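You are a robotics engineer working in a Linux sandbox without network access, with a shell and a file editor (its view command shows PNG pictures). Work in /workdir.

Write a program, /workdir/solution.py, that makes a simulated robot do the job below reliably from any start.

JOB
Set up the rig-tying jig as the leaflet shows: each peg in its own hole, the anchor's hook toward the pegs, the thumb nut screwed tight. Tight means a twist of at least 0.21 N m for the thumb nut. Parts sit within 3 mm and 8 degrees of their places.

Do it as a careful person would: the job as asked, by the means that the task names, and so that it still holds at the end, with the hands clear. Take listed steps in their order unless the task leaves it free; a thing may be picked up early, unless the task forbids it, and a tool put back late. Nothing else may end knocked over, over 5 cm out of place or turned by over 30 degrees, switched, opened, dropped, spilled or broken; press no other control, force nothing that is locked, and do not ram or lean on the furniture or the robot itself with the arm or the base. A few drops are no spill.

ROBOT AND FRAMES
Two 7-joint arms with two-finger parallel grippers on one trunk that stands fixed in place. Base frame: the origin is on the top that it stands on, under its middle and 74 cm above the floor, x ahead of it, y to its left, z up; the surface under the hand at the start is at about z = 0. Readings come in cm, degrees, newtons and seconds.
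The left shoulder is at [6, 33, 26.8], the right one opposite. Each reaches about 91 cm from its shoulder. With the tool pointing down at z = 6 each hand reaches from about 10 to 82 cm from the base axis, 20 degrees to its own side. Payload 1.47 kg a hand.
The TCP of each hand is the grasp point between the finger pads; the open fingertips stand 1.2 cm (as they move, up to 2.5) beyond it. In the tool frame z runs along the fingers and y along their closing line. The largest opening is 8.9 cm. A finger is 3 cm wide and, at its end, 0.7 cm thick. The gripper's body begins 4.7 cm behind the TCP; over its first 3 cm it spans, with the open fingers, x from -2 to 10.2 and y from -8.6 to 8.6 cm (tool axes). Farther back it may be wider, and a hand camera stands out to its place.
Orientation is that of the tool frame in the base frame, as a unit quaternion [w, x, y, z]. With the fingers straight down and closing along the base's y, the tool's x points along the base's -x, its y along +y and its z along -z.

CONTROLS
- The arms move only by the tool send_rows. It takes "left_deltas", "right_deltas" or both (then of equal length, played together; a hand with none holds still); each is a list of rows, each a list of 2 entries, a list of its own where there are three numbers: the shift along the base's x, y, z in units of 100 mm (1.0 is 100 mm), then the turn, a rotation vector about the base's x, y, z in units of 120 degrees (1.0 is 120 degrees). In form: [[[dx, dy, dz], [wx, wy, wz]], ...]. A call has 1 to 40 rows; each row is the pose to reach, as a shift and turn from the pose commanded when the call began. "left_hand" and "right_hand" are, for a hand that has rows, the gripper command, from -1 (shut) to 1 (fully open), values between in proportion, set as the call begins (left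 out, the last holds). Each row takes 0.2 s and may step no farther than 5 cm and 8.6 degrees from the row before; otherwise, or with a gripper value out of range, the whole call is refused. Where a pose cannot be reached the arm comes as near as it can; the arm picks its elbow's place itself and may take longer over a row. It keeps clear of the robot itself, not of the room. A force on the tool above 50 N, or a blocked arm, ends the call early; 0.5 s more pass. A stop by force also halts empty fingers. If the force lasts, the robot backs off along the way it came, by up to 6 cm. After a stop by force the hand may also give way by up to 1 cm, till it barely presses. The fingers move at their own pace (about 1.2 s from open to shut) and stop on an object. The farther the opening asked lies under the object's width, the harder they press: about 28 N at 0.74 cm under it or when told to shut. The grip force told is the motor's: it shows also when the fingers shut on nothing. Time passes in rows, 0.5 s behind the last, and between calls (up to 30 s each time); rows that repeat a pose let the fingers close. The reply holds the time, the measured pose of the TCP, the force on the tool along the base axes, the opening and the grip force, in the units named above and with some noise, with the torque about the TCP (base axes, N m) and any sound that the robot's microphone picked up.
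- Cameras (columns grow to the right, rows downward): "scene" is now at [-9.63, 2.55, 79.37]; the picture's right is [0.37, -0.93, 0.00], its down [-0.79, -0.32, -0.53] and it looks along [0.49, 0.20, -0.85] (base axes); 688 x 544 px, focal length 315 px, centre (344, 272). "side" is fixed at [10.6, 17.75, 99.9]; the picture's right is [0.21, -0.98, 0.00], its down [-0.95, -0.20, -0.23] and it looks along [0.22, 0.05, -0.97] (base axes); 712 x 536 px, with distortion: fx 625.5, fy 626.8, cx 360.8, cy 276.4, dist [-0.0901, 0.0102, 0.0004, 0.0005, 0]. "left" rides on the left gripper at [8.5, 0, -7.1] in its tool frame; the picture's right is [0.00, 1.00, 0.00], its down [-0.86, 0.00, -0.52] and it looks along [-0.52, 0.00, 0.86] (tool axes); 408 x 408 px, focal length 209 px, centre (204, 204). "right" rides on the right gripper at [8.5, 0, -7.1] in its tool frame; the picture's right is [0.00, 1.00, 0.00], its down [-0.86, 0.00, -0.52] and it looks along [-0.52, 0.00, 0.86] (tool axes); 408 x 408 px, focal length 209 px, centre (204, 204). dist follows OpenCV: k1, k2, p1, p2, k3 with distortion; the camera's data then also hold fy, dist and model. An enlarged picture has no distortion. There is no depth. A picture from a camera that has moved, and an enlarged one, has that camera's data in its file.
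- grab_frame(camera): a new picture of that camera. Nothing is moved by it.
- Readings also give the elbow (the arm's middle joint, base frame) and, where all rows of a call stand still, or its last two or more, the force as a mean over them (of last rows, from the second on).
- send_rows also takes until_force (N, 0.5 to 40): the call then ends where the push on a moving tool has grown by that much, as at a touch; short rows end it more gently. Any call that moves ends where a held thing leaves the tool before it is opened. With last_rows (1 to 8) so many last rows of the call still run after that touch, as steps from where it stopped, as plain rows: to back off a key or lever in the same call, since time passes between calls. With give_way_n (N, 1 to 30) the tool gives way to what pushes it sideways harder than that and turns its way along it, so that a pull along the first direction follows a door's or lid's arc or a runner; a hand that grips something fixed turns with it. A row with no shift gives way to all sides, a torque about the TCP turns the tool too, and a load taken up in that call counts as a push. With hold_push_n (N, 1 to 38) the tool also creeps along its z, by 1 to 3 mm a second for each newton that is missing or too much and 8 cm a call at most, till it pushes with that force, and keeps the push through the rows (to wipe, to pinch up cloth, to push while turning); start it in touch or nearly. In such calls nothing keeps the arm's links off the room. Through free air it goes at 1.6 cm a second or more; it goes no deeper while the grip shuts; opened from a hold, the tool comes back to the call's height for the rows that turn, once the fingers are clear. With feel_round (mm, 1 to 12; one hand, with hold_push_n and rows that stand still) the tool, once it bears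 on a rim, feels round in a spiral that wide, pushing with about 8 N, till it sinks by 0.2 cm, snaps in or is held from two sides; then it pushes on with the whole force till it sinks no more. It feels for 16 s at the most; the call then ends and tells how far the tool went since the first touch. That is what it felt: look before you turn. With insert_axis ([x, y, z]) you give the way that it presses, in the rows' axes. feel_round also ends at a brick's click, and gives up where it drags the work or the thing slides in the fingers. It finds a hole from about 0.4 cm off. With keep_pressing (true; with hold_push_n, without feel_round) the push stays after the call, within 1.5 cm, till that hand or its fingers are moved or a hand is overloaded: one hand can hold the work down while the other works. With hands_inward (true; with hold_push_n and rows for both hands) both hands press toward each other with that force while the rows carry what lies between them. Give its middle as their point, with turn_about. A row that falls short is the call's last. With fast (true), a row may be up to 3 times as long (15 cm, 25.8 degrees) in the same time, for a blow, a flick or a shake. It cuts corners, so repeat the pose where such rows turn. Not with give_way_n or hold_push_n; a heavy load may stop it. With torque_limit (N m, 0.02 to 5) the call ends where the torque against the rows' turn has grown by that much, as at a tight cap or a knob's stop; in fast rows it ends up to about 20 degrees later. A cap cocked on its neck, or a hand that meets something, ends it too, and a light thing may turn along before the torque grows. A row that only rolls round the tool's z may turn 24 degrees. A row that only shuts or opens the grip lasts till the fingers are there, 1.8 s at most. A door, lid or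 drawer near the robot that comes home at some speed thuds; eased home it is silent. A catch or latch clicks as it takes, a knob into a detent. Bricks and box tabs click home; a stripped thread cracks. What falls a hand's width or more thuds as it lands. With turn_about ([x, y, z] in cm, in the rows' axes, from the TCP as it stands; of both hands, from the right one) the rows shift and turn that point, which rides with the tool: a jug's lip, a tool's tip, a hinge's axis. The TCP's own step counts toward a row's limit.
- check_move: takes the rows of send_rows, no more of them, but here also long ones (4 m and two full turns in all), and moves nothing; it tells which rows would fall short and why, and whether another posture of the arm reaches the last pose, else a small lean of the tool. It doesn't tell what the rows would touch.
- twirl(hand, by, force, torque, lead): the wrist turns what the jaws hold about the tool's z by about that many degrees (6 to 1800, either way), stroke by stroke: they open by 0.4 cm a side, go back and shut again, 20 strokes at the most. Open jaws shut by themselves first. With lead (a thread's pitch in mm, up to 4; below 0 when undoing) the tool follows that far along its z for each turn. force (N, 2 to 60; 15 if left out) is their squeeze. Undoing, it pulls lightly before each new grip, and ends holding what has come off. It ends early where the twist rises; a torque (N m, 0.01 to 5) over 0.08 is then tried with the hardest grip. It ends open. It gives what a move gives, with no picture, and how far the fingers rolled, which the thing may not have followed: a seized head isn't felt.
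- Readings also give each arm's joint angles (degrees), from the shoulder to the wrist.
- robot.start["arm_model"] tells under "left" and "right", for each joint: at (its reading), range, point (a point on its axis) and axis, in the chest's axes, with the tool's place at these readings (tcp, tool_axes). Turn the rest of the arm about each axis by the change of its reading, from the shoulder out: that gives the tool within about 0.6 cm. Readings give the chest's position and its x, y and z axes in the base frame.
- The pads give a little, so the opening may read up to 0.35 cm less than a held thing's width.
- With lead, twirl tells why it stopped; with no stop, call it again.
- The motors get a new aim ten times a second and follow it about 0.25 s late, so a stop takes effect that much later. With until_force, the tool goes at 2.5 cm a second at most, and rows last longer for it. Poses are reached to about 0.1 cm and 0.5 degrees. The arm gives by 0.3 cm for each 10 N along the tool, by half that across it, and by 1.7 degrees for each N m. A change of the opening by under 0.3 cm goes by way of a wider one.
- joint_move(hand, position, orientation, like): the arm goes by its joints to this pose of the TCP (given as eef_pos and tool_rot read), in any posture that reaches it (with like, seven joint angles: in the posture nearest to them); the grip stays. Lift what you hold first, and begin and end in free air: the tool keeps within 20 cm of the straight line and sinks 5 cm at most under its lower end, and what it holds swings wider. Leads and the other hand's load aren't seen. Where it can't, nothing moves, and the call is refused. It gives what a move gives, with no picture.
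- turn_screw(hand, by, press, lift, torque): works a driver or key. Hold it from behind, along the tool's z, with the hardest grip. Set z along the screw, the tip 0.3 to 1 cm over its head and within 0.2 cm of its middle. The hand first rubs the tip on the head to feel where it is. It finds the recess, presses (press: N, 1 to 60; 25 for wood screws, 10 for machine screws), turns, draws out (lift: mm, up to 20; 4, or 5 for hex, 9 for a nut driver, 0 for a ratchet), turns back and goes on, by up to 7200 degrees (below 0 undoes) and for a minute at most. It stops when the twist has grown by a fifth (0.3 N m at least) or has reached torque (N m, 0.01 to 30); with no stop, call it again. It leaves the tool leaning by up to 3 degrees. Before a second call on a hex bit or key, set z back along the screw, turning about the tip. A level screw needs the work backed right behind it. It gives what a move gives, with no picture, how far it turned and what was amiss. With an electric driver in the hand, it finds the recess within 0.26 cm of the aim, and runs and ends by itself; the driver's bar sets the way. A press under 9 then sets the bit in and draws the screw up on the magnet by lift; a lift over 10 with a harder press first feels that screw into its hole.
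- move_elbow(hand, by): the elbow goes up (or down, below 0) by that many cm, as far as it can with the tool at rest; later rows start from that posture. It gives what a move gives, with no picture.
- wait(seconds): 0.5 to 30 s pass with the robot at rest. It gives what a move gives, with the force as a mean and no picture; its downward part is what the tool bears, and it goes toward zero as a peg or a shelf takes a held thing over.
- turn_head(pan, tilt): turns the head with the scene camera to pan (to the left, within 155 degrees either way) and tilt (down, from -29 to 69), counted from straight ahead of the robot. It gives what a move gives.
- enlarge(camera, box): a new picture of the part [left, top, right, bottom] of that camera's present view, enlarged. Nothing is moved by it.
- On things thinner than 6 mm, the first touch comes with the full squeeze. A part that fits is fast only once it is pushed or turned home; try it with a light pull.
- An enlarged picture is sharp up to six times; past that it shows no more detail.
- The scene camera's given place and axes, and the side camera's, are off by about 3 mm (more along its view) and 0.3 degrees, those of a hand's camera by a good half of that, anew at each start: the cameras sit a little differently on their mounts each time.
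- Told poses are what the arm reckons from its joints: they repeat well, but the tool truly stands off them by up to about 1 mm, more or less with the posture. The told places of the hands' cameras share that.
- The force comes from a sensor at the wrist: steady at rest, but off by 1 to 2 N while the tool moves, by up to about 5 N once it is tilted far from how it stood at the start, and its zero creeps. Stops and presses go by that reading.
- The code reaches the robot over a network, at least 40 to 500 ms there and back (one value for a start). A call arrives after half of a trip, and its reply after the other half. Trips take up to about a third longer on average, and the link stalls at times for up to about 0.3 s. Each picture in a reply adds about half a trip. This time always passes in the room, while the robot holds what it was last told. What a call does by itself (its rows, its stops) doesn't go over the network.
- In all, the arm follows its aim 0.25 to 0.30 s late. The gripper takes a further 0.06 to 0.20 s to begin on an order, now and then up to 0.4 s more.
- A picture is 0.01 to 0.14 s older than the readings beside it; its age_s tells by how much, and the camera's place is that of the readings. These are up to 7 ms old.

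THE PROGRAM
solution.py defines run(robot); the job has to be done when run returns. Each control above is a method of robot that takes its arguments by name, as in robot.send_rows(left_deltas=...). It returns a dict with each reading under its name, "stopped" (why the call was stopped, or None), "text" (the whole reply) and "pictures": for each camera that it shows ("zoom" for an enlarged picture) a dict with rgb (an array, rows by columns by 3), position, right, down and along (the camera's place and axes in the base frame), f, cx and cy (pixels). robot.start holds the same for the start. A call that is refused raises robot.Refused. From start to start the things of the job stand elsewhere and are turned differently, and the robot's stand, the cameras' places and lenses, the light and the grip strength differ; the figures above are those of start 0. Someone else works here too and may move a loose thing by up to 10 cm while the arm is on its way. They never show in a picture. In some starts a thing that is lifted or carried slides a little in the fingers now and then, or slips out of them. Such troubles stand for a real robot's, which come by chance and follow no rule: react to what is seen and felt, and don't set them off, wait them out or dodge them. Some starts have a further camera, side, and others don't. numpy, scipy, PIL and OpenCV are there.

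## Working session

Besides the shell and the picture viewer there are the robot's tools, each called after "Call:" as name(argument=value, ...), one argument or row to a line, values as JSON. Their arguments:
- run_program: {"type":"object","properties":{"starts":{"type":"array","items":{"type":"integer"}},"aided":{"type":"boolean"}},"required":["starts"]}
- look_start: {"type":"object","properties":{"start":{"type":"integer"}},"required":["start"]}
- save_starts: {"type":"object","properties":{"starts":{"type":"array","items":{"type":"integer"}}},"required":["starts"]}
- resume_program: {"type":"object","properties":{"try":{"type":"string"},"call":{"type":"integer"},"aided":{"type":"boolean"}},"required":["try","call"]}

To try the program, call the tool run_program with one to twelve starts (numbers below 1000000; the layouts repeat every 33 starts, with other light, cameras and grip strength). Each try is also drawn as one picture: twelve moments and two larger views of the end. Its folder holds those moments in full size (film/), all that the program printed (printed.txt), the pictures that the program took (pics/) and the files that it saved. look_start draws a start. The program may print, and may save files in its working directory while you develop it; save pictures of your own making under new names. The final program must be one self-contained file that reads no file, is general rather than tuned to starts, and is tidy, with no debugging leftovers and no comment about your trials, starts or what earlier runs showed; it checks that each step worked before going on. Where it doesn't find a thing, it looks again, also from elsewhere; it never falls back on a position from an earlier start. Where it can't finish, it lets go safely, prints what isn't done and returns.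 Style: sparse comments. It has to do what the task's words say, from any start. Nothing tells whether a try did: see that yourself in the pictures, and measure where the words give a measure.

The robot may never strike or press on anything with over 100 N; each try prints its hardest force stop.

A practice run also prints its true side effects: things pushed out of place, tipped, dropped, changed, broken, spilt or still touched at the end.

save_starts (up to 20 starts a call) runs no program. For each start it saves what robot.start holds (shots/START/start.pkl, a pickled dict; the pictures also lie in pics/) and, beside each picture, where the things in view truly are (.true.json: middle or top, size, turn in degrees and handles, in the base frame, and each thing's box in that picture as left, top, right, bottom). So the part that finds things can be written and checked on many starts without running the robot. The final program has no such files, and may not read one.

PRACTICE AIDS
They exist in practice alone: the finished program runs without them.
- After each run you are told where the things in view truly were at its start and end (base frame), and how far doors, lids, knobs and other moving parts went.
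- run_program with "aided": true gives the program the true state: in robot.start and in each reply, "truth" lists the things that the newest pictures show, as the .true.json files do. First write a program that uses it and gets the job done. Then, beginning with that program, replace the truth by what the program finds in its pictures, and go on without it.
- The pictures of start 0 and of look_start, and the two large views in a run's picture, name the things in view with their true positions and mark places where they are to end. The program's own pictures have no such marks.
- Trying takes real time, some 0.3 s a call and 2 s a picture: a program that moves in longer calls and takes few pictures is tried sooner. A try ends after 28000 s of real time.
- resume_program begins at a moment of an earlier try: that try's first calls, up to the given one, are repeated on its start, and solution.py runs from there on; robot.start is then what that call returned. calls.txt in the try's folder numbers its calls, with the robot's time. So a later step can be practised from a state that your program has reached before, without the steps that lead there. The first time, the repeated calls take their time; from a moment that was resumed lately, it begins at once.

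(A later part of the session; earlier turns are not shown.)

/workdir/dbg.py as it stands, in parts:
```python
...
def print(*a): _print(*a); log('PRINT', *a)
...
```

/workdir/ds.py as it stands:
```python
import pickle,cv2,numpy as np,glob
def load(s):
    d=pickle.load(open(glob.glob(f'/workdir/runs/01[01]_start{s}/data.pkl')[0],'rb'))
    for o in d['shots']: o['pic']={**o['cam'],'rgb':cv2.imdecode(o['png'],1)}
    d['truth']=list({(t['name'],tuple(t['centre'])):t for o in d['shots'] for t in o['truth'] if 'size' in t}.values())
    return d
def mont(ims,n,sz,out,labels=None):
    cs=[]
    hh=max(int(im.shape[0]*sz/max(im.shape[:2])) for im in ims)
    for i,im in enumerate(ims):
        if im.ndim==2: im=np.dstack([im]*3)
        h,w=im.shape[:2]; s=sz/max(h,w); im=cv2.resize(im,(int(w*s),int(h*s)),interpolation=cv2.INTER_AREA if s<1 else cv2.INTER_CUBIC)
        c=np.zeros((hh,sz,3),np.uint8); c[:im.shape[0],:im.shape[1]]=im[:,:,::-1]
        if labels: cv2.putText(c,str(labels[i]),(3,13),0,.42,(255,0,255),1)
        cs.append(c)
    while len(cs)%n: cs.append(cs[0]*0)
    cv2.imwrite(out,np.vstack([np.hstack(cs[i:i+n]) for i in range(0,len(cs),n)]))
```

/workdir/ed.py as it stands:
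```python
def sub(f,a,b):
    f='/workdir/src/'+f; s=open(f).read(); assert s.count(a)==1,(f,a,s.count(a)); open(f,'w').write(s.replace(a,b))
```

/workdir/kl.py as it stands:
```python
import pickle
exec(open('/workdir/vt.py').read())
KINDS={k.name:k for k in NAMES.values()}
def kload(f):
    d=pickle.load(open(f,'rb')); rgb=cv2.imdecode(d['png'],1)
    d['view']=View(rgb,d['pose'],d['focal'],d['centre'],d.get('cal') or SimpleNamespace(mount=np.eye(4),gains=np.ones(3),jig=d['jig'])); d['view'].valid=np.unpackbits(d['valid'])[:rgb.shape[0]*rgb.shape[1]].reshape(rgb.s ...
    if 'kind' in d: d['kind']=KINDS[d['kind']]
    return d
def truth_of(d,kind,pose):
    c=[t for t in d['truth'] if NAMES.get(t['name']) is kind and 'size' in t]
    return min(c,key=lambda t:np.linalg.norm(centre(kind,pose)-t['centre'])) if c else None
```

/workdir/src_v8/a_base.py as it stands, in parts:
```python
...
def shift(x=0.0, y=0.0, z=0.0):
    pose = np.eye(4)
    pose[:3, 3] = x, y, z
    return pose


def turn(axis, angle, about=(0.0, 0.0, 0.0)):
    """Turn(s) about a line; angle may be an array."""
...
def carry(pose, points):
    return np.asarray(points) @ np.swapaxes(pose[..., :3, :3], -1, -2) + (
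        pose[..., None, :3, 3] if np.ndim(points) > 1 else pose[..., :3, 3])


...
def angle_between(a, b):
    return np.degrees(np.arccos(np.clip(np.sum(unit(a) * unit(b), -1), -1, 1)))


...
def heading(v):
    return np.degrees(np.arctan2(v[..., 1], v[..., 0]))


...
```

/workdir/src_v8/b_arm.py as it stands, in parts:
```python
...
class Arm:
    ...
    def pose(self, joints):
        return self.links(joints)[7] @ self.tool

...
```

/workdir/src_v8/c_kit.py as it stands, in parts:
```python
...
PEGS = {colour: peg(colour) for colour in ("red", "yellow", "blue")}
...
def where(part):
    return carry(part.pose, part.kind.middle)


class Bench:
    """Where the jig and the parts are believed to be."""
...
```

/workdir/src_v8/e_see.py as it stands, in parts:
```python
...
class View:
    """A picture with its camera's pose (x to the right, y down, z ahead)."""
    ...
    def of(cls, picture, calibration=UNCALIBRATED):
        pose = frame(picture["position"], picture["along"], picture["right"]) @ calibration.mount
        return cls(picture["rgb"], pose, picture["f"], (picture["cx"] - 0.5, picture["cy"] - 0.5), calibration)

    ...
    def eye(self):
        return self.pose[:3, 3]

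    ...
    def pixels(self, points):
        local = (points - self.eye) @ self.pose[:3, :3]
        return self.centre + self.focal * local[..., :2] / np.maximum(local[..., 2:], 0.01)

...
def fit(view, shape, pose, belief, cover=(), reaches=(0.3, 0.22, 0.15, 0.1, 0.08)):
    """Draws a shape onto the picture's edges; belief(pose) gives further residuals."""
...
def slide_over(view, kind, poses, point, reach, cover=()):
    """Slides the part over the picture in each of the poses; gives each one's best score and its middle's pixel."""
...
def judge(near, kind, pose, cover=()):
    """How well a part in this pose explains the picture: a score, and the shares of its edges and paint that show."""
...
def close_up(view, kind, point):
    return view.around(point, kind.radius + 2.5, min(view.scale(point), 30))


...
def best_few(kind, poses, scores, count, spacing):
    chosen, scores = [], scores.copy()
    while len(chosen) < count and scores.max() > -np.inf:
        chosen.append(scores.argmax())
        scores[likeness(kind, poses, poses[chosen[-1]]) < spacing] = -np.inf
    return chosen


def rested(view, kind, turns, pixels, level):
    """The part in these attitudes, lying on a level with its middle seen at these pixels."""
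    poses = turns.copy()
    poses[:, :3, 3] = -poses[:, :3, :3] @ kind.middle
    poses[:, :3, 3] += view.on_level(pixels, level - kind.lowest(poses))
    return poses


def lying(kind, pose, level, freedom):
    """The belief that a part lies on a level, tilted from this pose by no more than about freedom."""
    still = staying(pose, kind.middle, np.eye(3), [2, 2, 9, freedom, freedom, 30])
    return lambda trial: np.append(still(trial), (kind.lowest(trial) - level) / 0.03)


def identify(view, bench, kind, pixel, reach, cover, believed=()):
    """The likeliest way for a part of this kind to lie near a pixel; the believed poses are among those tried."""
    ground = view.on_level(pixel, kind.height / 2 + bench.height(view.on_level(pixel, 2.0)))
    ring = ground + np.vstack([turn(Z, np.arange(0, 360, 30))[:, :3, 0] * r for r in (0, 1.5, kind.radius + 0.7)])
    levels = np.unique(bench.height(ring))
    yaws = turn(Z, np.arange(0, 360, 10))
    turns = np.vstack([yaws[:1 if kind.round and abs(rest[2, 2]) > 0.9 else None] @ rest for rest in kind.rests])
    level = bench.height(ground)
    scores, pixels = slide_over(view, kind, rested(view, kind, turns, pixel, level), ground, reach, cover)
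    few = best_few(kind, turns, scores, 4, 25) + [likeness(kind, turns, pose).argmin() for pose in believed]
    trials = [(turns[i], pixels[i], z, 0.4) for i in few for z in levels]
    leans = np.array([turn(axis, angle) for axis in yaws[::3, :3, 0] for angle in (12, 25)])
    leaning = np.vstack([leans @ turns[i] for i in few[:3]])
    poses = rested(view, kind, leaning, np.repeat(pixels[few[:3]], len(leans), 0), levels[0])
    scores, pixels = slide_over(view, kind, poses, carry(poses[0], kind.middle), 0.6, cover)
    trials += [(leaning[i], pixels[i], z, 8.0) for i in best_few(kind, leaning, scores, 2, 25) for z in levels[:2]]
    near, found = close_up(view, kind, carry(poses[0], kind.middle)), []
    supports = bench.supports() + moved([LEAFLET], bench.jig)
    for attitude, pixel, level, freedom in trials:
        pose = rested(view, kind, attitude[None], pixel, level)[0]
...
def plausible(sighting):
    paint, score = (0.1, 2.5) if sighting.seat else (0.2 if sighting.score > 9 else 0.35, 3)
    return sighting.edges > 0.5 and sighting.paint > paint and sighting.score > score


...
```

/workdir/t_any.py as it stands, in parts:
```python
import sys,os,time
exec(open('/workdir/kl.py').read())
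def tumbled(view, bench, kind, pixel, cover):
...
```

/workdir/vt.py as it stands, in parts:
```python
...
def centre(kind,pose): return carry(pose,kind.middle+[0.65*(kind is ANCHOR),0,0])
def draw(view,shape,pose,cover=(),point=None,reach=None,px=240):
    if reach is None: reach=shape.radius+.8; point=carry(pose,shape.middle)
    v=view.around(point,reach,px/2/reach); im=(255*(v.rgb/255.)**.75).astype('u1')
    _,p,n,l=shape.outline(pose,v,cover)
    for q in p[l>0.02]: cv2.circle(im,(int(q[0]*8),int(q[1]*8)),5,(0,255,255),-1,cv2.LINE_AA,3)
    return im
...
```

```bash
cd /workdir && cat src/f_plan.py; cat dbg.py
```

```text
# ---------------------------------------------------------------- planning grips

STEEPEST = 66.0
# The fingertips stand out under a washer, so it is let go above its place, by this much at most.
WASHER_ROOM = 0.95
SHUT = SimpleNamespace(width=0.0, opening=0.0)


def tilt_of(poses):
    return angle_between(poses[..., :3, 2], -Z)


def load_of(kind, grip):
    return np.append(carry(grip, kind.middle), kind.radius)[None]


def lowest_of(tools, width):
    """Height of the lowest point of the hand."""
    group = hand_points(width)
    return (tools[:, 2, :3] @ group[:, :3].T - group[:, 3]).min(1) + tools[:, 2, 3]


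@cache
def grips(kind):
    """Ways to hold a part: its pose in the tool frame, the width held, the opening to come with and a cost."""
    found = []
    depths = [depth for depth in (1.5, 1.2, 0.8, 0.5, 0.35, 0.15) if depth <= kind.depth and (depth > 0.3 or kind.flat)]
    for (point, axis, width, cost), sense in itertools.product(kind.pinches, (1, -1)):
        if sense < 0 and len(kind.twins) > 1 and not axis[2]:
            continue
        facing = -X if axis[2] else -Z
        for pitch in range(0, 360, 360 if kind.round and axis[2] else 180 if kind.flat else 15):
            pinch = turn(Y, pitch) @ inverse(frame(point, facing, np.cross(sense * axis, facing)))
            for aside, depth, play in itertools.product((0, 0.35, -0.35, 0.7, -0.7, 1, -1), depths, (1.6, 0.7)):
                inset = min(depth, 1.6 - abs(aside))
                weak = 1.5 * (1 - inset / kind.depth) + 0.5 * (1 / inset - 1 / kind.depth) + 0.4 * abs(aside)
                found.append(SimpleNamespace(
                    pose=shift(aside, 0, finger_tip(width) - depth) @ pinch, aside=aside, flush=depth < 0.3,
                    width=width, opening=width + play, cost=cost + weak + 2.5 * (play < 1)))
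    return found


class Planner:
    """Chooses the hand, the grip and the way a part is set down."""

    def __init__(self, rig, bench):
        self.rig, self.bench = rig, bench
        self.shunned = []

    def hand_costs(self, part, tools, grip, placing, slack=0.0):
        """Cost of having the hand at these poses round the part; infinite where it would touch something."""
        tilt = tilt_of(tools)
        usable = (tilt < STEEPEST + 30 * slack) & (np.abs(tools[:, 2, 1]) < 0.5)
        cost = np.where(usable, tilt / 25 + 4 * np.abs(tools[:, 2, 1]), np.inf)
        if usable.any():
            shut, raised = hand_points(grip.width), shift(z=part.kind.flat * (WASHER_ROOM if placing else 0.15))
            group = carry_balls(raised @ tools[usable], np.vstack([shut[:31], shut[38:69], hand_points(grip.opening)]))
            under = solid_gap(group, self.bench.supports(0.12), 0.5)
            beside = solid_gap(group, self.bench.things(part) + self.rig.posts, 1.5)
            tight = 1.5 * (1.5 - beside) ** 2 + 2 * np.maximum(0.25 - under, 0)
            cost[usable] += np.where((under > 0.06 - slack) & (beside > 0.22 - slack), tight, np.inf)
        return cost

    def is_clear(self, part, tool, grip, placing, slack=0.0):
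        return self.hand_costs(part, tool[None], grip, placing, slack + 0.07)[0] < np.inf

    def reach(self, hand, tool, load, near):
        """The posture above a tool pose from which the hand can go straight down to it."""
        if any(used == hand and (apart(pose, tool) < [2, 20]).all() for used, pose in self.shunned):
            return None
        above = self.rig.hover(hand, tool, load)
        low, low_cost = self.rig.postures(hand, tool, near)
        high, high_cost = self.rig.postures(hand, above, near) if len(low) else (low, low_cost)
        step = np.abs(high[:, None] - low).max(-1)
        cost = ((high_cost[:, None] + low_cost) / 2 + np.where(step < 40, step / 100, np.inf)).min(1, initial=np.inf)
        if cost.min(initial=np.inf) == np.inf:
            return None
        return SimpleNamespace(tool=tool, above=above, joints=high[cost.argmin()], cost=cost.min())

    def placing(self, hand, part, grip, goal, near, spare=0.0):
        """The best of a goal's poses for a part that is held so."""
        tools = goal.poses @ inverse(grip.pose)
        cost, best = np.full(len(tools), np.inf), None
        free = lowest_of(tools, grip.width) > goal.floor + spare
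        cost[free] = self.hand_costs(part, tools[free], grip, placing=True) + goal.costs[free]
        cost[free] += 6 * hidden(carry(tools[free], 2 * Z), carry(tools[free], LENS), self.bench.things(part))
        for tried, i in enumerate(np.argsort(cost)[:60]):
            if cost[i] >= (best.cost if best else np.inf) or (best and tried > 20):
                break
            way = self.reach(hand, tools[i], load_of(part.kind, grip.pose), near)
            if way and (not best or way.cost + cost[i] < best.cost):
                best = SimpleNamespace(**{**vars(way), "cost": way.cost + cost[i], "target": goal.poses[i]})
        return best

    def picking(self, part, goal, slack=0.0):
        """The best way to take a part so that it can be brought to the goal; cheap options are worked out first."""
        kind, rig, queue, options = part.kind, self.rig, [], []
        poses = (frame(part.pose[:3, 3], part.pose[:3, 2], [0.01, 0, 1]) if kind.round else part.pose) @ kind.twins
        order = np.argsort(goal.costs)
        samples = order[np.unique(goal.poses[order, 2].round(2), axis=0, return_index=True)[1]]
        for grip in grips(kind):
            tools, ends = poses @ inverse(grip.pose), goal.poses[samples] @ inverse(grip.pose)
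            tools = tools[(np.abs(tools[:, 2, 1]) < 0.5) & (tilt_of(tools) < STEEPEST)]
            free = (tilt_of(ends) < goal.steepest) & (np.abs(ends[:, 2, 1]) < 0.5)
            free &= lowest_of(ends, grip.width) > goal.floor + goal.spare
            if free.any() and len(tools) and not (grip.aside and goal.steepest < 10):
                least = (tilt_of(ends) / 25 + goal.costs[samples])[free].min()
                heapq.heappush(queue, (grip.cost + least + tilt_of(tools).min() / 25, len(options), "", 0))
                options.append((grip, tools, least, {}))
        best, failures = None, Counter()
        while queue and (not best or queue[0][0] < best.cost):
            price, number, hand, twin = heapq.heappop(queue)
            grip, tools, least, places = options[number]
            if not hand:
                prices = self.hand_costs(part, tools, grip, False, slack) + grip.cost + least
                for hand, twin in itertools.product(HANDS, np.flatnonzero(prices < np.inf)):
                    heapq.heappush(queue, (prices[twin] + rig.is_parked(hand), number, hand, twin))
                continue
            attitude = hand, *np.round(5 * tools[twin][:3, 1:3].ravel())
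            if failures[attitude] >= 6 or places.get(hand, True) is None:
                continue
            near = EASY if rig.is_parked(hand) else rig.joints(hand)
            way = self.reach(hand, tools[twin], load_of(kind, grip.pose), near)
            if not way or (best and price + way.cost > best.cost):
                failures[attitude] += 3 if way else 1
                continue
            if hand not in places:
                places[hand] = self.placing(hand, part, grip, goal, way.joints, goal.spare)
            if places[hand]:
                failures[attitude] += 3
                cost = price - least + way.cost + places[hand].cost
                if not best or cost < best.cost:
                    best = SimpleNamespace(**{**vars(way), "cost": cost}, hand=hand, grip=grip, goal=goal, slack=slack)
        return best

    def taking(self, part, seat):
        """A grip that serves the seat; else one that serves to set the part down, if need be with little room."""
        return (seat and self.picking(part, self.seating(seat)) or self.picking(part, self.stopover(part))
                or self.picking(part, self.stopover(part), slack=0.1))

    def free_spots(self, part):
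        """Open places on the mat that both hands reach."""
        grid = np.array(list(itertools.product(np.arange(-30.0, 31, 1.5), np.arange(-7.0, 18, 1.5), [MAT_TOP + 0.9])))
        spots = carry(self.bench.jig, grid)
        solids = self.bench.supports()[2:] + self.bench.things(part)
        room = np.min([distance(solid, spots) for solid in solids], 0)
        spans = np.array([np.linalg.norm(spots - arm.shoulder, axis=1) for arm in self.rig.arms.values()])
        merit = np.minimum(room, 7) - 0.3 * np.maximum(spans.max(0) - 66, 0) - 0.5 * np.maximum(38 - spans.min(0), 0)
        merit -= 0.01 * spans.max(0)
        chosen = []
        while len(chosen) < 3 and (room > part.kind.radius + 0.5).any():
            chosen.append(spots[np.where(room > part.kind.radius + 0.5, merit, -np.inf).argmax()])
            room[np.linalg.norm(spots - chosen[-1], axis=1) < 8] = 0
        return chosen

    def stopover(self, part):
        """The poses in which a part may be set down to be taken anew; those nearer to upright cost less."""
        kind, targets, costs = part.kind, [], []
        is_peg, spots = kind in PEGS.values(), self.free_spots(part)
        if not spots:
            raise Trouble("there is no free place on the mat")
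        for rest in [rest for rest in kind.rests if rest is not ON_HOOK]:
            turns = turn(Z, np.arange(0, 360, 20)) @ rest
            if rest is UPRIGHT or rest is OVER:
                cost = np.full(len(turns), 30.0 if rest is OVER else 4.0 * (is_peg and part.pose[2, 2] < 0.8))
            else:
                turns = np.vstack([turns, turns @ turn(Z, 180)]) if len(kind.twins) > 1 else turns
                cost = 2 * np.maximum(turns[:, :3, 2] @ self.bench.jig[:3, 1], 0)
                cost += 0 if is_peg else 10 if rest is ON_BACK else 13
            for spot, above in itertools.product(spots, (0, 0.25, 0.5)):
                poses = turns.copy()
                poses[:, :3, 3] = spot - poses[:, :3, :3] @ kind.middle
                poses[:, 2, 3] += MAT_TOP + above - kind.lowest(poses)
                targets.append(poses)
                costs.append(cost + 7 * above ** 2)
        return SimpleNamespace(poses=np.vstack(targets), costs=np.concatenate(costs), steepest=STEEPEST, seat=None,
                               floor=MAT_TOP + 0.06 - WASHER_ROOM * kind.flat, spare=0.0)

    def seating(self, seat):
        """Washers and the nut are put in with the hand straight down; so is a square tenon that would not go in."""
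        kind = seat.kind
        steepest = 5 if kind is NUT or kind.flat else 20 if seat.misses and not kind.round else STEEPEST
        return SimpleNamespace(poses=self.bench.jig @ seat.pose @ kind.twins, costs=np.zeros(len(kind.twins)),
                               steepest=steepest, seat=seat, floor=PLATE_TOP + 0.06 - WASHER_ROOM * kind.flat,
                               spare=0.0 if kind.flat else min(0.3 + 0.25 * seat.misses, 0.8))

    def ways_out(self, part):
        """Shifts that would bring a part more into the open, the best first."""
        bench, ways = self.bench, []
        rim, middle = carry(part.pose, part.kind.edge), where(part)
        walls = [solid for solid in bench.supports() if solid.pose[2, 3] + solid.half[2] > rim[:, 2].min() + 0.3]
        walls += bench.things(part)
        for angle, length in itertools.product(range(0, 360, 15), (2, 4, 6, 9, 14, 20, 27)):
            ahead = (bench.jig @ turn(Z, angle))[:3, 0]
            path = rim + np.linspace(0, length * ahead, length + 3)[:, None]
            gaps = np.min([distance(solid, path) for solid in walls], 0)
            from_robot = np.min([distance(post, path).mean(1) for post in self.rig.posts], 0)
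            room = np.minimum(gaps, 3).mean(1) + np.minimum(from_robot / 2, 4)
            level = np.ptp(bench.height(middle + np.linspace(0, (length + 1) * ahead, length + 3))) == 0
            if level and gaps.min() > min(gaps[0].min(), 0.2) - 0.3 and room[-1] > room[0] + 0.15:
                ways.append((0.2 * length - room[-1], *length * ahead))
        return [np.array(way[1:]) for way in sorted(ways)[:40]]

    def pushing(self, part):
        """A way to push a part into the open with the shut fingertips."""
        rim, rig = carry(part.pose, part.kind.edge), self.rig
        low, high = rim[:, 2].min(), rim[:, 2].max()
        yaws = turn(Z, np.arange(0, 360, 45))
        leans = [np.eye(4)] + [turn(axis, tilt) for axis in yaws[:, :3, 0] for tilt in (22, 45)]
        attitudes = np.vstack([lean @ yaws @ DOWN for lean in leans])
        heights = (0.08,) if part.kind.flat else (0.25, 0.7)
        for way, above, offset in itertools.product(self.ways_out(part), heights, (0, 0.5, -0.5)):
            ahead, aside = unit(way), np.cross(Z, unit(way))
            tools = turn(Z, heading(way)) @ attitudes
            tools[:, 2, 3] = low + above - lowest_of(tools, 0.0)
            group = carry_balls(tools, hand_points(0.0))
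            front = np.where(group[..., 2] - group[..., 3] < high + 0.2, group[..., :3] @ ahead + group[..., 3], -99)
            tools[:, :3, 3] += np.outer((rim @ ahead).min() - 0.4 - front.max(1), ahead)
            tools[:, :3, 3] += np.outer((where(part) - carry(tools, finger_tip(0.0) * Z)) @ aside + offset, aside)
            cost = 2 * np.abs(tools[:, :3, 0] @ ahead)
            steps = np.linspace(0, way, int(np.linalg.norm(way) / 2) + 3)
            for step in steps:
                free = cost < np.inf
                cost[free] += self.hand_costs(part, shift(*step) @ tools[free], SHUT, placing=False) / len(steps)
            plans = []
            for i, hand in itertools.product(np.argsort(cost)[:min(12, np.sum(cost < np.inf))], HANDS):
                plan = self.reach(hand, tools[i], NO_LOAD, EASY)
                if plan and len(rig.postures(hand, shift(*way) @ tools[i], plan.joints)[0]):
                    plans.append(SimpleNamespace(**{**vars(plan), "cost": plan.cost + cost[i]}, hand=hand, way=way))
            if plans:
                return min(plans, key=lambda plan: plan.cost)
        return None
import time, pickle, traceback
np.set_printoptions(precision=2, suppress=True, linewidth=170)
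NAMES = {'hook anchor': ANCHOR, 'line guide': GUIDE, 'felt pad': FELT, 'brake disc': DISC, 'leader spool': SPOOL, 'thumb nut': NUT, 'red peg': PEGS['red'], 'blue peg': PEGS['blue'], 'yellow peg': PEGS['yellow']}
D = SimpleNamespace(log=None, rig=None, n=0, calls=0, truth=[], job=None)
def log(*a):
    if D.log is None: D.log = open('log.txt', 'w')
    D.log.write('%4d %5.0f ' % (D.calls, D.rig.now['t'] if D.rig else 0) + ' '.join(str(x) for x in a) + '\n'); D.log.flush()
_print = print
def print(*a): _print(*a); log('PRINT', *a)
def centre(kind, pose): return carry(pose, kind.middle + [0.65 * (kind is ANCHOR), 0, 0])
def err(kind, pose):
    c = [t for t in D.truth if NAMES.get(t['name']) is kind and 'size' in t]
    own = 'at %s tilt %.0f yaw %.0f' % (centre(kind, pose), angle_between(pose[:3, 2], Z), heading(pose[:3, 0]))
    if not c: return own
    t = min(c, key=lambda t: np.linalg.norm(centre(kind, pose) - t['centre']))
    return own + ' ERR %s (tilt %s yaw %s)' % (centre(kind, pose) - t['centre'], t['tilt'], t['yaw'])
def snap(tag, view, kind, pose, cover=()):
    D.n += 1
    try:
        reach = kind.radius + 1.2
        v = view.around(carry(pose, kind.middle), reach, 120 / reach); im = (255 * (v.rgb / 255.) ** .75).astype('u1')
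        _, p, n, l = kind.outline(pose, v, cover)
        for q in p[l > 0.02]: cv2.circle(im, (int(q[0] * 8), int(q[1] * 8)), 5, (0, 255, 255), -1, cv2.LINE_AA, 3)
        cv2.imwrite('s%03d_%s.jpg' % (D.n, tag), im[..., ::-1])
    except Exception as e: log('snapfail', e)
    return '#%d' % D.n
def keep(tag, view, **more):
    pickle.dump(dict(png=cv2.imencode('.jpg', view.rgb, [cv2.IMWRITE_JPEG_QUALITY, 97])[1], pose=view.pose, focal=view.focal, centre=view.centre, valid=np.packbits(view.valid), cal=view.calibration, jig=D.job.bench.jig, truth=D.truth, **more), open('k%03d_%s.pkl' % (D.n, tag), 'wb'))
def sc(s): return 'sc %.1f e %.2f p %.2f' % (s.score, s.edges, s.paint)
_call = Rig.call
def call(self, name, **a):
    D.rig = self; D.calls += 1
    try: r = _call(self, name, **a)
    except Trouble as e:
        log('TROUBLE in', name, e)
        if name == 'joint_move':
            h = a['hand']; q = np.array(a['like']); log('   from', self.joints(h).round(), self.pose(h)[:3, 3].round(), 'to', q.round(), np.round(a['position']), 'gaps', self.gaps(h, np.linspace(self.joints(h), q, 5))[:, 0].round(1), 'open', self.opening(h))
        raise
    D.text = r.get('text', '')
    if name == 'joint_move' and np.abs(self.joints(a['hand']) - a['like']).max() > 15: log('DEVIATES', self.joints(a['hand']).round(), np.round(a['like']))
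    for l in D.text.split('\n'):
        if 'thud' in l or 'crack' in l: log('SOUND', l)
    if r.get('truth') and 'pictures' in r and r['pictures']: D.truth = r['truth']
    opts = {k: v for k, v in a.items() if k in ('until_force', 'hold_push_n', 'by')}
    if r.get('stopped') or 'hold_push_n' in a or name == 'twirl':
        h = a.get('hand') or ('left' if 'left_deltas' in a else 'right')
        log('  ', name, opts, 'stopped:', str(r.get('stopped'))[:60], 'pos', np.array(r.get(h + '_eef_pos')), 'F', np.array(r.get(h + '_ft_force')), [l for l in r['text'].split('\n') if l.startswith(('fingers rolled', 'sound', 'felt', 'since', 'heard', 'twist'))])
        if name == 'twirl' or 'hold_push_n' in a: open('texts.txt', 'a').write(r['text'] + '\n\n')
    return r
Rig.call = call
def hook(owner, name, after):
    old = getattr(owner, name) if owner else globals()[name]
    def new(*a, **k):
        t0 = time.process_time(); r = old(*a, **k); D.dt = time.process_time() - t0; after(r, *a, **k); return r
    setattr(owner, name, new) if owner else globals().__setitem__(name, new)
def a_identify(r, view, bench, kind, pixel, reach, cover, believed=()):
    if reach < 2: log('  refresh', kind.name, err(kind, r.pose), sc(r), snap('ref', view, kind, r.pose, cover)); keep('ref', view, kind=kind.name, pixel=pixel, cover=cover)
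hook(None, 'identify', a_identify)
def a_in_hand(r, view, kind, tool, grip, cover, lifted):
    g = inverse(tool) @ r.pose
    log('  in_hand' if lifted else '  closed', kind.name, 'moved', carry(g, kind.middle) - carry(grip, kind.middle), turn_between(grip, g).round(1), err(kind, r.pose), sc(r), snap('hand', view, kind, r.pose, cover)); keep('hand', view, kind=kind.name, tool=tool, grip=grip, cover=cover, lifted=lifted)
hook(None, 'in_hand', a_in_hand)
hook(Eyes, 'look', lambda r, self, *a: setattr(D, 'view', r))
def a_check(r, self, hand, seat):
    cover = self.fingers(hand)
    log('  check', seat.kind.name, 'home', r.home, 'lift %.2f' % (r.pose[2, 3] - (D.jig @ seat.pose)[2, 3]), err(seat.kind, r.pose), sc(r), snap('seat', D.view, seat.kind, r.pose, cover)); keep("seat", D.view, kind=seat.kind.name, seat=seat.pose, cover=cover, own=self.jig_for(hand), here=D.jig)
hook(Eyes, 'check_seat', a_check)
def a_jig(r, self, hand, point, cover):
    D.jig = r; p = carry(inverse(self.jig_for(hand)), point); D.n += 1
    cover = cover + [solid for part in self.bench.fitted() for solid in moved(part.kind.solids, part.pose)]
    log("   jig_here", carry(r, p) - point, '%.2f' % match(D.view, JIG, r, .1, cover).share, 'same' * (r is self.jig_for(hand)), '#%d' % D.n); keep('jig', D.view, own=self.jig_for(hand), cover=cover, point=point, here=r)
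hook(Eyes, 'jig_here', a_jig)
hook(Eyes, 'calibrate_hand', lambda r, self, hand: log('cal', hand, self.calibrations[hand].mount[:3, 3], self.calibrations[hand].gains, "jig", self.jig_for(hand)[:3, 3], "%.2f" % heading(self.jig_for(hand)[:3, 0])))
def a_spot(r, self, view, cover=()):
    D.n += 1; log('spot %.1fs #%d' % (D.dt, D.n), 'eye', view.eye, 'missing', [k.name for k in {s.kind for s in self.bench.seats} if self.bench.missing(k) > 0]); keep('spot', view, cover=cover)
    for p in self.bench.loose:
        if not hasattr(p, 'told'): p.told = 1; log('   ', p.kind.name, err(p.kind, p.pose), sc(p))
hook(Eyes, 'spot', a_spot)
def a_pick(r, self, part, goal, slack=0):
    g = r and self.rig.robot_gap(r.hand, self.rig.arms[r.hand].body(r.joints), self.rig.parked[other_hand(r.hand)])
    log(' plan %.0fs' % D.dt, part.kind.name, 'stopover' * (not goal.seat), 'SLACK' * bool(slack), r and '%s cost %.1f tilt %.0f w %.1f/%.1f aside %.2f gc %.1f gap %.1f tcp %s' % (r.hand, r.cost, tilt_of(r.tool), r.grip.width, r.grip.opening, r.grip.aside, r.grip.cost, g, r.tool[:3, 3]))
hook(Planner, 'picking', a_pick)
hook(Planner, 'pushing', lambda r, self, part: log(' DRAG %.0fs' % D.dt, r and (r.hand, r.way, r.tool[:3, 3], tilt_of(r.tool))))
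hook(Rig, 'can_slide', lambda r, self, hand, pose, *f: r or log(' CANT SLIDE', hand, pose[:3, 3], self.joints(hand), self.gaps(hand, self.joints(hand)), D.text[:200]))
hook(Job, 'take', lambda r, self, part, plan: log('  taken, opening', self.rig.opening(plan.hand), 'force', self.rig.now[plan.hand + '_finger_force']))
hook(Job, 'insert', lambda r, self, seat: log('  inserted lift %.2f' % (self.held_pose()[2, 3] - seat.pose[2, 3])))
_slide = Rig.slide
def slide(self, hand, pose, step=2.0, **o):
    before = self.pose(hand); r = _slide(self, hand, pose, step, **o)
    open('slides.txt', 'a').write('%s step %.2f %s way %s miss %s %s\n' % (hand, step, o, pose[:3, 3] - before[:3, 3], self.pose(hand)[:3, 3] - pose[:3, 3], turn_between(pose, self.pose(hand)))); return r
Rig.slide = slide
_fill = Job.fill
def fill(self, seat, attempt): log('FILL', seat.kind.name, attempt); return _fill(self, seat, attempt)
Job.fill = fill
_init = Job.__init__
def init(self, robot): D.job = self; _init(self, robot)
Job.__init__ = init
_run = run
def run(robot):
    try: _run(robot)
    except Exception: log(traceback.format_exc()); raise
    log('END')
```

```bash
cd /workdir && cat vt.py | head -40; cat > t_lean.py <<'E'
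import sys,os,json,time
exec(open('/workdir/vt.py').read())
P=np.array([28.5,22.6,2.8]); b=Bench(); b.jig=shift(25.2,3,0)@turn(Z,-90)
cal=SimpleNamespace(mount=np.eye(4),gains=np.ones(3),jig=b.jig)
for n in (123,246,401,418,422,429,509,585,1074,1390,1899,1903):
    f=f'runs/038_start20/pics/{n:03d}_zoom'
    d=json.load(open(f+'.json')); d={k:np.array(v) for k,v in d.items()}; d['rgb']=cv2.imread(f+'.png')[...,::-1].copy()
    v=View.of(d,cal); t0=time.time()
    r=identify(v,b,PEGS['red'],v.pixels(P),1.5,())
    print(n,'%.1fs tilt %.0f yaw %.0f'%(time.time()-t0,angle_between(r.pose[:3,2],Z),heading(r.pose[:3,2])),'sc %.1f e %.2f p %.2f'%(r.score,r.edges,r.paint),(where(r)-P).round(2),plausible(r))
E
python t_lean.py
```

```text
import os; os.environ['OPENBLAS_NUM_THREADS']='1'
import time,glob
exec(''.join(open(f).read() for f in sorted(glob.glob('/workdir/src/*.py'))))
import ds
np.set_printoptions(precision=2,suppress=True,linewidth=170)
NAMES={'hook anchor':ANCHOR,'line guide':GUIDE,'felt pad':FELT,'brake disc':DISC,'leader spool':SPOOL,'thumb nut':NUT,'red peg':PEGS['red'],'blue peg':PEGS['blue'],'yellow peg':PEGS['yellow']}
def centre(kind,pose): return carry(pose,kind.middle+[0.65*(kind is ANCHOR),0,0])
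def draw(view,shape,pose,cover=(),point=None,reach=None,px=240):
    if reach is None: reach=shape.radius+.8; point=carry(pose,shape.middle)
    v=view.around(point,reach,px/2/reach); im=(255*(v.rgb/255.)**.75).astype('u1')
    _,p,n,l=shape.outline(pose,v,cover)
    for q in p[l>0.02]: cv2.circle(im,(int(q[0]*8),int(q[1]*8)),5,(0,255,255),-1,cv2.LINE_AA,3)
    return im
def mosaic(d):
    T=[o['pic'] for o in d['shots'] if o['tag']=='tile']; base=View.of([o['pic'] for o in d['shots'] if o['tag']=='scene'][-1]); z=5
    big=View(np.zeros((544*z,688*z,3),'u1'),base.pose,base.focal*z,(base.centre+.5)*z-.5,np.zeros((544*z,688*z),'u1'))
    for p in T:
        v=View.of(p); W=big.lens@big.pose[:3,:3].T@v.pose[:3,:3]@inverse(v.lens)
        m=cv2.warpPerspective(v.valid,W,tuple(big.size),flags=0); big.rgb[m>0]=cv2.warpPerspective(v.rgb,W,tuple(big.size),borderMode=1)[m>0]; big.valid|=m
    x,y,w,h=cv2.boundingRect(big.valid)
    return View(big.rgb[y:y+h,x:x+w].copy(),big.pose,big.focal,big.centre-[x,y],big.valid[y:y+h,x:x+w].copy())
def fingers(tool,w):
    tip=finger_tip(w); return moved([box((3.4,1.6,6),(0,s*(w/2+.75),tip-2.95)) for s in(1,-1)],tool)
def cal(d):
    C=[o for o in d['shots'] if o['tag']=='cal']
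    return calibrate([View.of(o['pic']) for o in C],[fingers(o['tool'],8.9) for o in C],d['jig'],[.2]*3+[.2]*3,[1,1,.02,.1,.1,2])
123 0.2s tilt 11 yaw 92 sc 3.7 e 0.44 p 0.89 [ 0.15 -1.04  0.64] False
246 0.3s tilt 76 yaw -78 sc 4.5 e 0.49 p 0.79 [-0.07  0.32  0.71] False
401 0.2s tilt 64 yaw -73 sc 4.4 e 0.50 p 0.76 [-0.09  0.02 -0.34] False
418 0.3s tilt 12 yaw -83 sc 3.2 e 0.44 p 0.82 [ 0.3  -1.21  0.64] False
422 0.3s tilt 29 yaw -149 sc 3.9 e 0.53 p 0.82 [ 0.54 -1.19  0.49] True
429 0.3s tilt 12 yaw 89 sc 1.6 e 0.41 p 0.45 [ 1.   -0.86  0.64] False
509 0.3s tilt 27 yaw -173 sc 2.7 e 0.45 p 0.69 [-0.21 -1.54  1.91] False
585 0.3s tilt 11 yaw -82 sc 3.4 e 0.44 p 0.84 [ 0.31 -1.21  0.64] False
1074 0.3s tilt 25 yaw -33 sc 4.3 e 0.48 p 0.80 [0.03 0.18 0.54] False
1390 0.3s tilt 8 yaw -62 sc 3.7 e 0.44 p 0.93 [ 0.23 -1.11  0.65] False
1899 0.3s tilt 63 yaw -76 sc 2.7 e 0.49 p 0.65 [ 0.21 -0.29  1.09] False
1903 0.2s tilt 62 yaw -70 sc 2.9 e 0.63 p 0.75 [-0.3   0.5  -0.28] False
```

```bash
cd /workdir && cp -r src src_v9 && PYTHONPATH=. python - <<'E'
from ed import sub
sub('e_see.py','for angle in (12, 25)])','for angle in (12, 25, 38)])')
E
python t_lean.py; cat t_ref2.py | head -40; cat t_syn2.py | head -60; ls runs; ls runs/*/k*_ref.pkl | wc -l
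```

```text
123 0.3s tilt 51 yaw -74 sc 9.8 e 0.78 p 0.90 [-0.08 -0.13  0.03] True
246 0.3s tilt 54 yaw -74 sc 9.8 e 0.66 p 0.85 [-0.11 -0.14 -0.06] True
401 0.3s tilt 51 yaw -72 sc 10.1 e 0.79 p 0.90 [-0.04 -0.14  0.02] True
418 0.3s tilt 52 yaw -73 sc 9.0 e 0.87 p 0.93 [-0.07 -0.11 -0.  ] True
422 0.3s tilt 39 yaw -88 sc 4.0 e 0.52 p 0.76 [ 0.27 -0.71  0.3 ] True
429 0.3s tilt 12 yaw 89 sc 1.6 e 0.41 p 0.45 [ 1.   -0.86  0.64] False
509 0.3s tilt 43 yaw -84 sc 6.4 e 0.58 p 0.88 [-0.16 -0.2   0.22] True
585 0.3s tilt 52 yaw -73 sc 9.5 e 0.88 p 0.93 [-0.07 -0.13 -0.  ] True
1074 0.3s tilt 41 yaw -64 sc 5.4 e 0.48 p 0.75 [-0.08  0.11  0.26] False
1390 0.3s tilt 55 yaw -73 sc 8.8 e 0.78 p 0.88 [-0.09 -0.04 -0.07] True
1899 0.3s tilt 51 yaw -73 sc 8.5 e 0.81 p 0.92 [-0.03 -0.08  0.  ] True
1903 0.2s tilt 53 yaw -73 sc 7.3 e 0.81 p 0.90 [-0.08 -0.05 -0.02] True
__name__='x'
exec(open('/workdir/t_ref.py').read())
out=[]
for r in rows:
    if abs(r[5]-3)<.06: continue
    arm=rig.arms[r[1]]; Q=np.linspace(r[2],r[3],21); P=arm.pose(Q); g=P[:,2,:3]; F=feats(*r[1:4])
    if F['gap']<4: continue
    a0=angle_between(g,g[0]); a1=angle_between(g,g[-1]); B=np.concatenate(arm.body(Q)[2:],-2)
    out.append((a0.max(),'%s %s %s g01 %.0f max0 %.0f detour %.0f  | t %.0f %.0f | way %.0f off %.0f rot %.0f'%(r[0][4:],r[4],r[5],a0[-1],a0.max(),(a0+a1).max()-a0[-1],F['tilt0'],F['tilt1'],apart(P[0],P[-1])[0],F['off'],F['rot']),r[3].round()))
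for o in sorted(out,key=lambda o:o[0])[:40]: print(o[1],o[2])
import sys
seed=int(sys.argv[1]); N=int(sys.argv[2]); __name__='x'
exec(open('/workdir/t_why.py').read())
rng=np.random.default_rng(seed)
n=0
while n<N:
    bench,rig,eyes,pl=world(['012_start9','012_start2','014_start15'][n%3]); bench.loose=[]
    kind=[PEGS['red'],PEGS['red'],PEGS['red'],ANCHOR,ANCHOR,GUIDE,NUT][rng.integers(7)]; ri=rng.integers(len(kind.rests)); ri=1 if rng.random()<.5 else ri
    pose=turn(Z,rng.uniform(0,360))@kind.rests[ri]
    p=np.array([rng.uniform(9,42),rng.uniform(15,50),0]); pose[:3,3]=p-pose[:3,:3]@kind.middle; pose[2,3]+=bench.height(p)-kind.lowest(pose)
    rim=carry(pose,kind.edge); lvl=bench.height(p)
    walls=[s for s in bench.supports() if s.pose[2,3]+s.half[2]>lvl+.3]+bench.things()
    g=min(distance(s,rim).min() for s in walls); gp=np.hypot(*(rim[:,:2]-[6,33]).T).min()
    if g<0 or gp<6.6 or lvl>3 or not (g<0.25 or gp<9.5) or (gp<9.5 and rng.random()<.6): continue
    part=SimpleNamespace(kind=kind,pose=pose); bench.loose=[part]; n+=1
    print(n%3,kind.name,ri,p[:2],carry(inverse(bench.jig),p)[:2],'%.0f'%heading(pose[:3,2]),chain(pl,bench,part),flush=True)
002_start0
003_start8
004_start11
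005_start11
006_start6
007_start6
008_start11
008_start6
009_start11
009_start6
010_start13
010_start17
010_start19
010_start2
010_start5
010_start9
011_start6
012_start0
012_start11
012_start13
012_start17
012_start19
012_start2
012_start5
012_start9
013_start1
013_start3
013_start4
013_start6
014_start10
014_start12
014_start13
014_start14
014_start15
014_start16
014_start17
014_start18
014_start2
014_start7
014_start8
014_start9
015_start7
016_start7
017_start7
018_start7
019_start13
019_start2
019_start9
020_start1
020_start10
020_start13
020_start15
020_start17
020_start3
020_start35
020_start4
020_start42
020_start47
020_start49
020_start7
021_start0
021_start10
021_start12
021_start13
021_start17
021_start18
021_start3
021_start47
021_start5
021_start6
021_start7
021_start8
022_start1
022_start11
022_start13
022_start14
022_start15
022_start16
022_start17
022_start19
022_start2
022_start4
022_start50
022_start9
023_start49
023_start50
023_start66
023_start69
023_start72
023_start74
023_start78
023_start84
024_start102
024_start106
024_start109
024_start66
024_start72
024_start78
025_start78
026_start78
027_start78
028_start78
029_start78
030_start104
030_start106
030_start107
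030_start109
030_start111
030_start113
030_start117
030_start78
031_start100
031_start101
031_start103
031_start105
031_start108
031_start110
031_start112
031_start114
031_start115
031_start116
031_start118
031_start99
032_start100
033_start100
034_start100
035_start103
035_start108
035_start109
035_start11
035_start113
035_start17
035_start74
036_start103
036_start108
036_start113
036_start17
036_start74
037_start103
037_start108
037_start149
038_start20
038_start21
038_start22
038_start23
038_start24
038_start25
038_start26
038_start27
038_start28
038_start29
038_start30
038_start31
1470
```

```bash
cd /workdir && cat > t_lean2.py <<'E'
import sys,os,json,time
exec(open('/workdir/vt.py').read())
P=np.array([28.45,22.5,2.8]); b=Bench(); b.jig=shift(25.2,3,0)@turn(Z,-90)
cal=SimpleNamespace(mount=np.eye(4),gains=np.ones(3),jig=b.jig)
k=PEGS['red']; T=turn(Z,-73)@turn(Y,52); T[:3,3]=P-T[:3,:3]@k.middle
ims=[];L=[]
for n in (246,422,429,509,1074):
    f=f'runs/038_start20/pics/{n:03d}_zoom'
    d=json.load(open(f+'.json')); d={k_:np.array(v) for k_,v in d.items()}; d['rgb']=cv2.imread(f+'.png')[...,::-1].copy()
    v=View.of(d,cal); near=close_up(v,k,P)
    s,px=slide_over(v,k,T[None],P,.6); p=rested(v,k,T[None],px[0],1.2)[0]
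    p=fit(near,k,p,lying(k,p,1.2,8)); r=judge(near,k,p)
    print(n,'slide %.1f tilt %.0f yaw %.0f'%(s[0],angle_between(r.pose[:3,2],Z),heading(r.pose[:3,2])),'sc %.1f e %.2f p %.2f'%(r.score,r.edges,r.paint),(where(r)-P).round(2))
    ims.append(draw(v,k,p,px=300)); L.append(str(n))
    r=identify(v,b,k,v.pixels(P),1.5,()); ims.append(draw(v,k,r.pose,px=300)); L.append(str(n)+'id')
ds.mont(ims[::2]+ims[1::2],5,300,'v/a.png',L[::2]+L[1::2])
E
python t_lean2.py
```

```text
246 slide 3.7 tilt 53 yaw -73 sc 10.6 e 0.66 p 0.82 [-0.06 -0.02 -0.04]
422 slide 7.3 tilt 51 yaw -73 sc 12.1 e 0.87 p 0.90 [-0.09  0.05  0.01]
429 slide 5.3 tilt 52 yaw -72 sc 10.9 e 0.73 p 0.78 [-0.13  0.1   0.01]
509 slide 8.2 tilt 52 yaw -73 sc 12.4 e 0.82 p 0.90 [-0.09  0.06  0.01]
1074 slide 4.5 tilt 51 yaw -71 sc 11.4 e 0.73 p 0.82 [-0.11  0.01  0.03]
```

View /workdir/v/a.png

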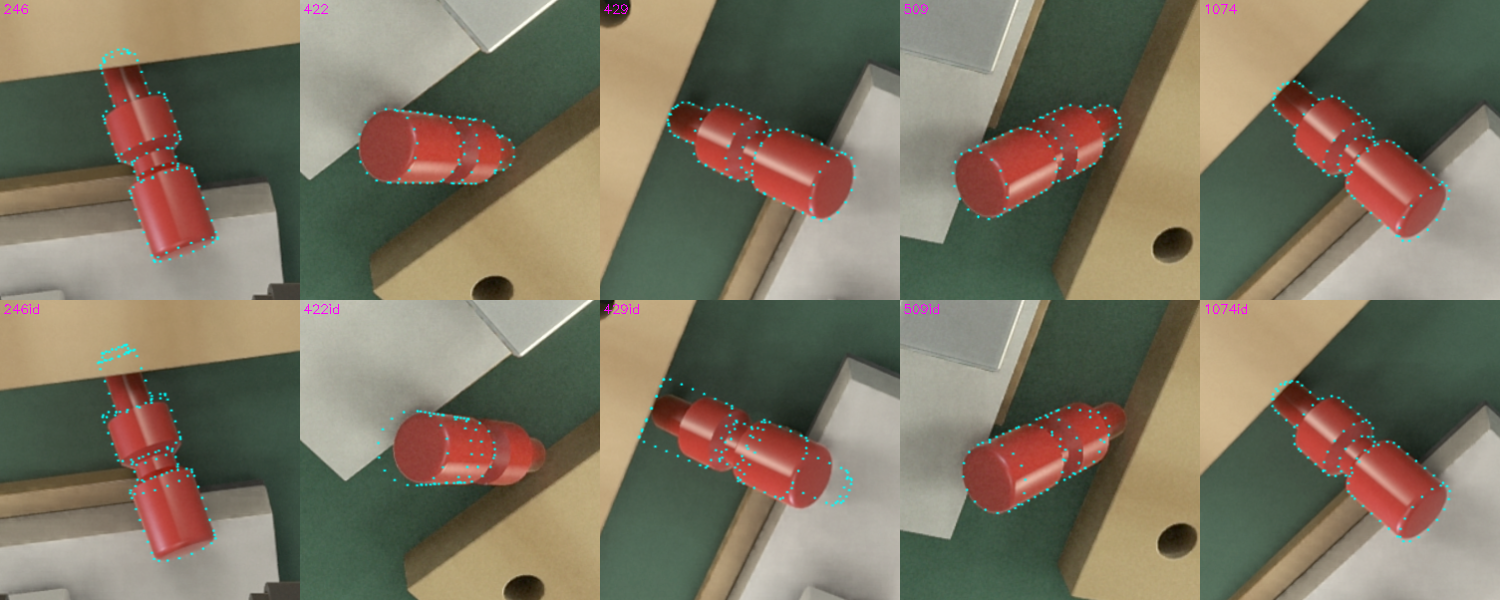

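```bash
cd /workdir && PYTHONPATH=. python - <<'E'
from ed import sub
sub('e_see.py','''    leans = np.array([turn(axis, angle) for axis in yaws[::3, :3, 0] for angle in (12, 25, 38)])
    leaning = np.vstack([leans @ turns[i] for i in few[:3]])
    poses = rested(view, kind, leaning, np.repeat(pixels[few[:3]], len(leans), 0), levels[0])
    scores, pixels = slide_over(view, kind, poses, carry(poses[0], kind.middle), 0.6, cover)
    trials += [(leaning[i], pixels[i], z, 8.0) for i in best_few(kind, leaning, scores, 2, 25) for z in levels[:2]]
    near, found = close_up(view, kind, carry(poses[0], kind.middle)), []
''','''    leaning = leans(kind, turns[few[:3]])
    poses = rested(view, kind, leaning, pixels[few[0]], levels[0])
    scores, pixels = slide_over(view, kind, poses, carry(poses[0], kind.middle), 1.2, cover)
    trials += [(leaning[i], pixels[i], z, 8.0) for i in best_few(kind, leaning, scores, 3, 25) for z in levels[:2]]
    near, found = close_up(view, kind, carry(poses[0], kind.middle)), []
''')
sub('e_see.py','''def identify(view''','''def leans(kind, attitudes):
    """Attitudes that lean away from these; for a peg, every way that it can point."""
    yaws = turn(Z, np.arange(0, 360, 10))
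    if kind in PEGS.values():
        return np.vstack([yaws @ turn(Y, 90 + side * tilt) for side in (1, -1) for tilt in range(12, 80, 13)])
    return np.vstack([turn(axis, tilt) @ attitudes for axis in yaws[::3, :3, 0] for tilt in (12, 25, 38)])


def identify(view''')
E
python t_lean.py
cat > t_reg.py <<'E'
import sys,os,time
src=sys.argv[1]
exec(open('/workdir/kl.py').read().replace("exec(open('/workdir/vt.py').read())","exec(open('/workdir/vt.py').read().replace('/src/','/%s/'%src))"))
fs=[f for f in sorted(glob.glob('/workdir/runs/*/k*_ref.pkl')) if f.split('/')[-2]>='020']
fs=fs[int(sys.argv[2])::int(sys.argv[3])]
out={}
for f in fs:
    try:
        d=kload(f); b=Bench(); b.jig=d['jig']; k=d['kind']; t0=time.process_time()
        r=identify(d['view'],b,k,d['pixel'],1.5,d['cover']); t=truth_of(d,k,r.pose)
    except Exception as e: continue
    out[f]=(k.name,r.pose,r.score,r.edges,r.paint,plausible(r),None if t is None else centre(k,r.pose)-t['centre'],None if t is None else t['tilt'],time.process_time()-t0)
pickle.dump(out,open('/tmp/reg_%s_%s.pkl'%(src,sys.argv[2]),'wb'))
E
(python t_reg.py src_v8 0 2 & python t_reg.py src 0 2; wait); ls -la /tmp/reg_*
```

```text
123 0.5s tilt 50 yaw -74 sc 10.0 e 0.79 p 0.91 [-0.07 -0.14  0.04] True
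246 0.5s tilt 54 yaw -74 sc 9.9 e 0.66 p 0.82 [-0.11 -0.14 -0.06] True
401 0.4s tilt 51 yaw -72 sc 10.4 e 0.81 p 0.91 [-0.03 -0.14  0.02] True
418 0.4s tilt 52 yaw -73 sc 9.4 e 0.89 p 0.93 [-0.06 -0.12  0.  ] True
422 0.4s tilt 51 yaw -73 sc 11.0 e 0.86 p 0.90 [-0.14 -0.06  0.01] True
429 0.4s tilt 25 yaw 28 sc 2.0 e 0.67 p 0.86 [ 0.67 -1.16  1.93] False
509 0.5s tilt 140 yaw 91 sc 6.0 e 0.51 p 0.87 [-0.08 -0.56  0.56] True
585 0.4s tilt 52 yaw -73 sc 9.4 e 0.88 p 0.93 [-0.06 -0.13  0.01] True
1074 0.4s tilt 50 yaw -71 sc 10.6 e 0.74 p 0.81 [-0.15 -0.09  0.04] True
1390 0.4s tilt 52 yaw -73 sc 10.3 e 0.89 p 0.93 [-0.07 -0.1   0.01] True
1899 0.4s tilt 51 yaw -73 sc 9.5 e 0.86 p 0.91 [-0.03 -0.09  0.01] True
1903 0.4s tilt 127 yaw 108 sc 5.4 e 0.54 p 0.92 [ 0.15 -0.68  0.31] True
-rw-r--r-- 1 agent agent 188429 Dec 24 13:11 /tmp/reg_src_0.pkl
-rw-r--r-- 1 agent agent 188438 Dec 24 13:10 /tmp/reg_src_v8_0.pkl
```

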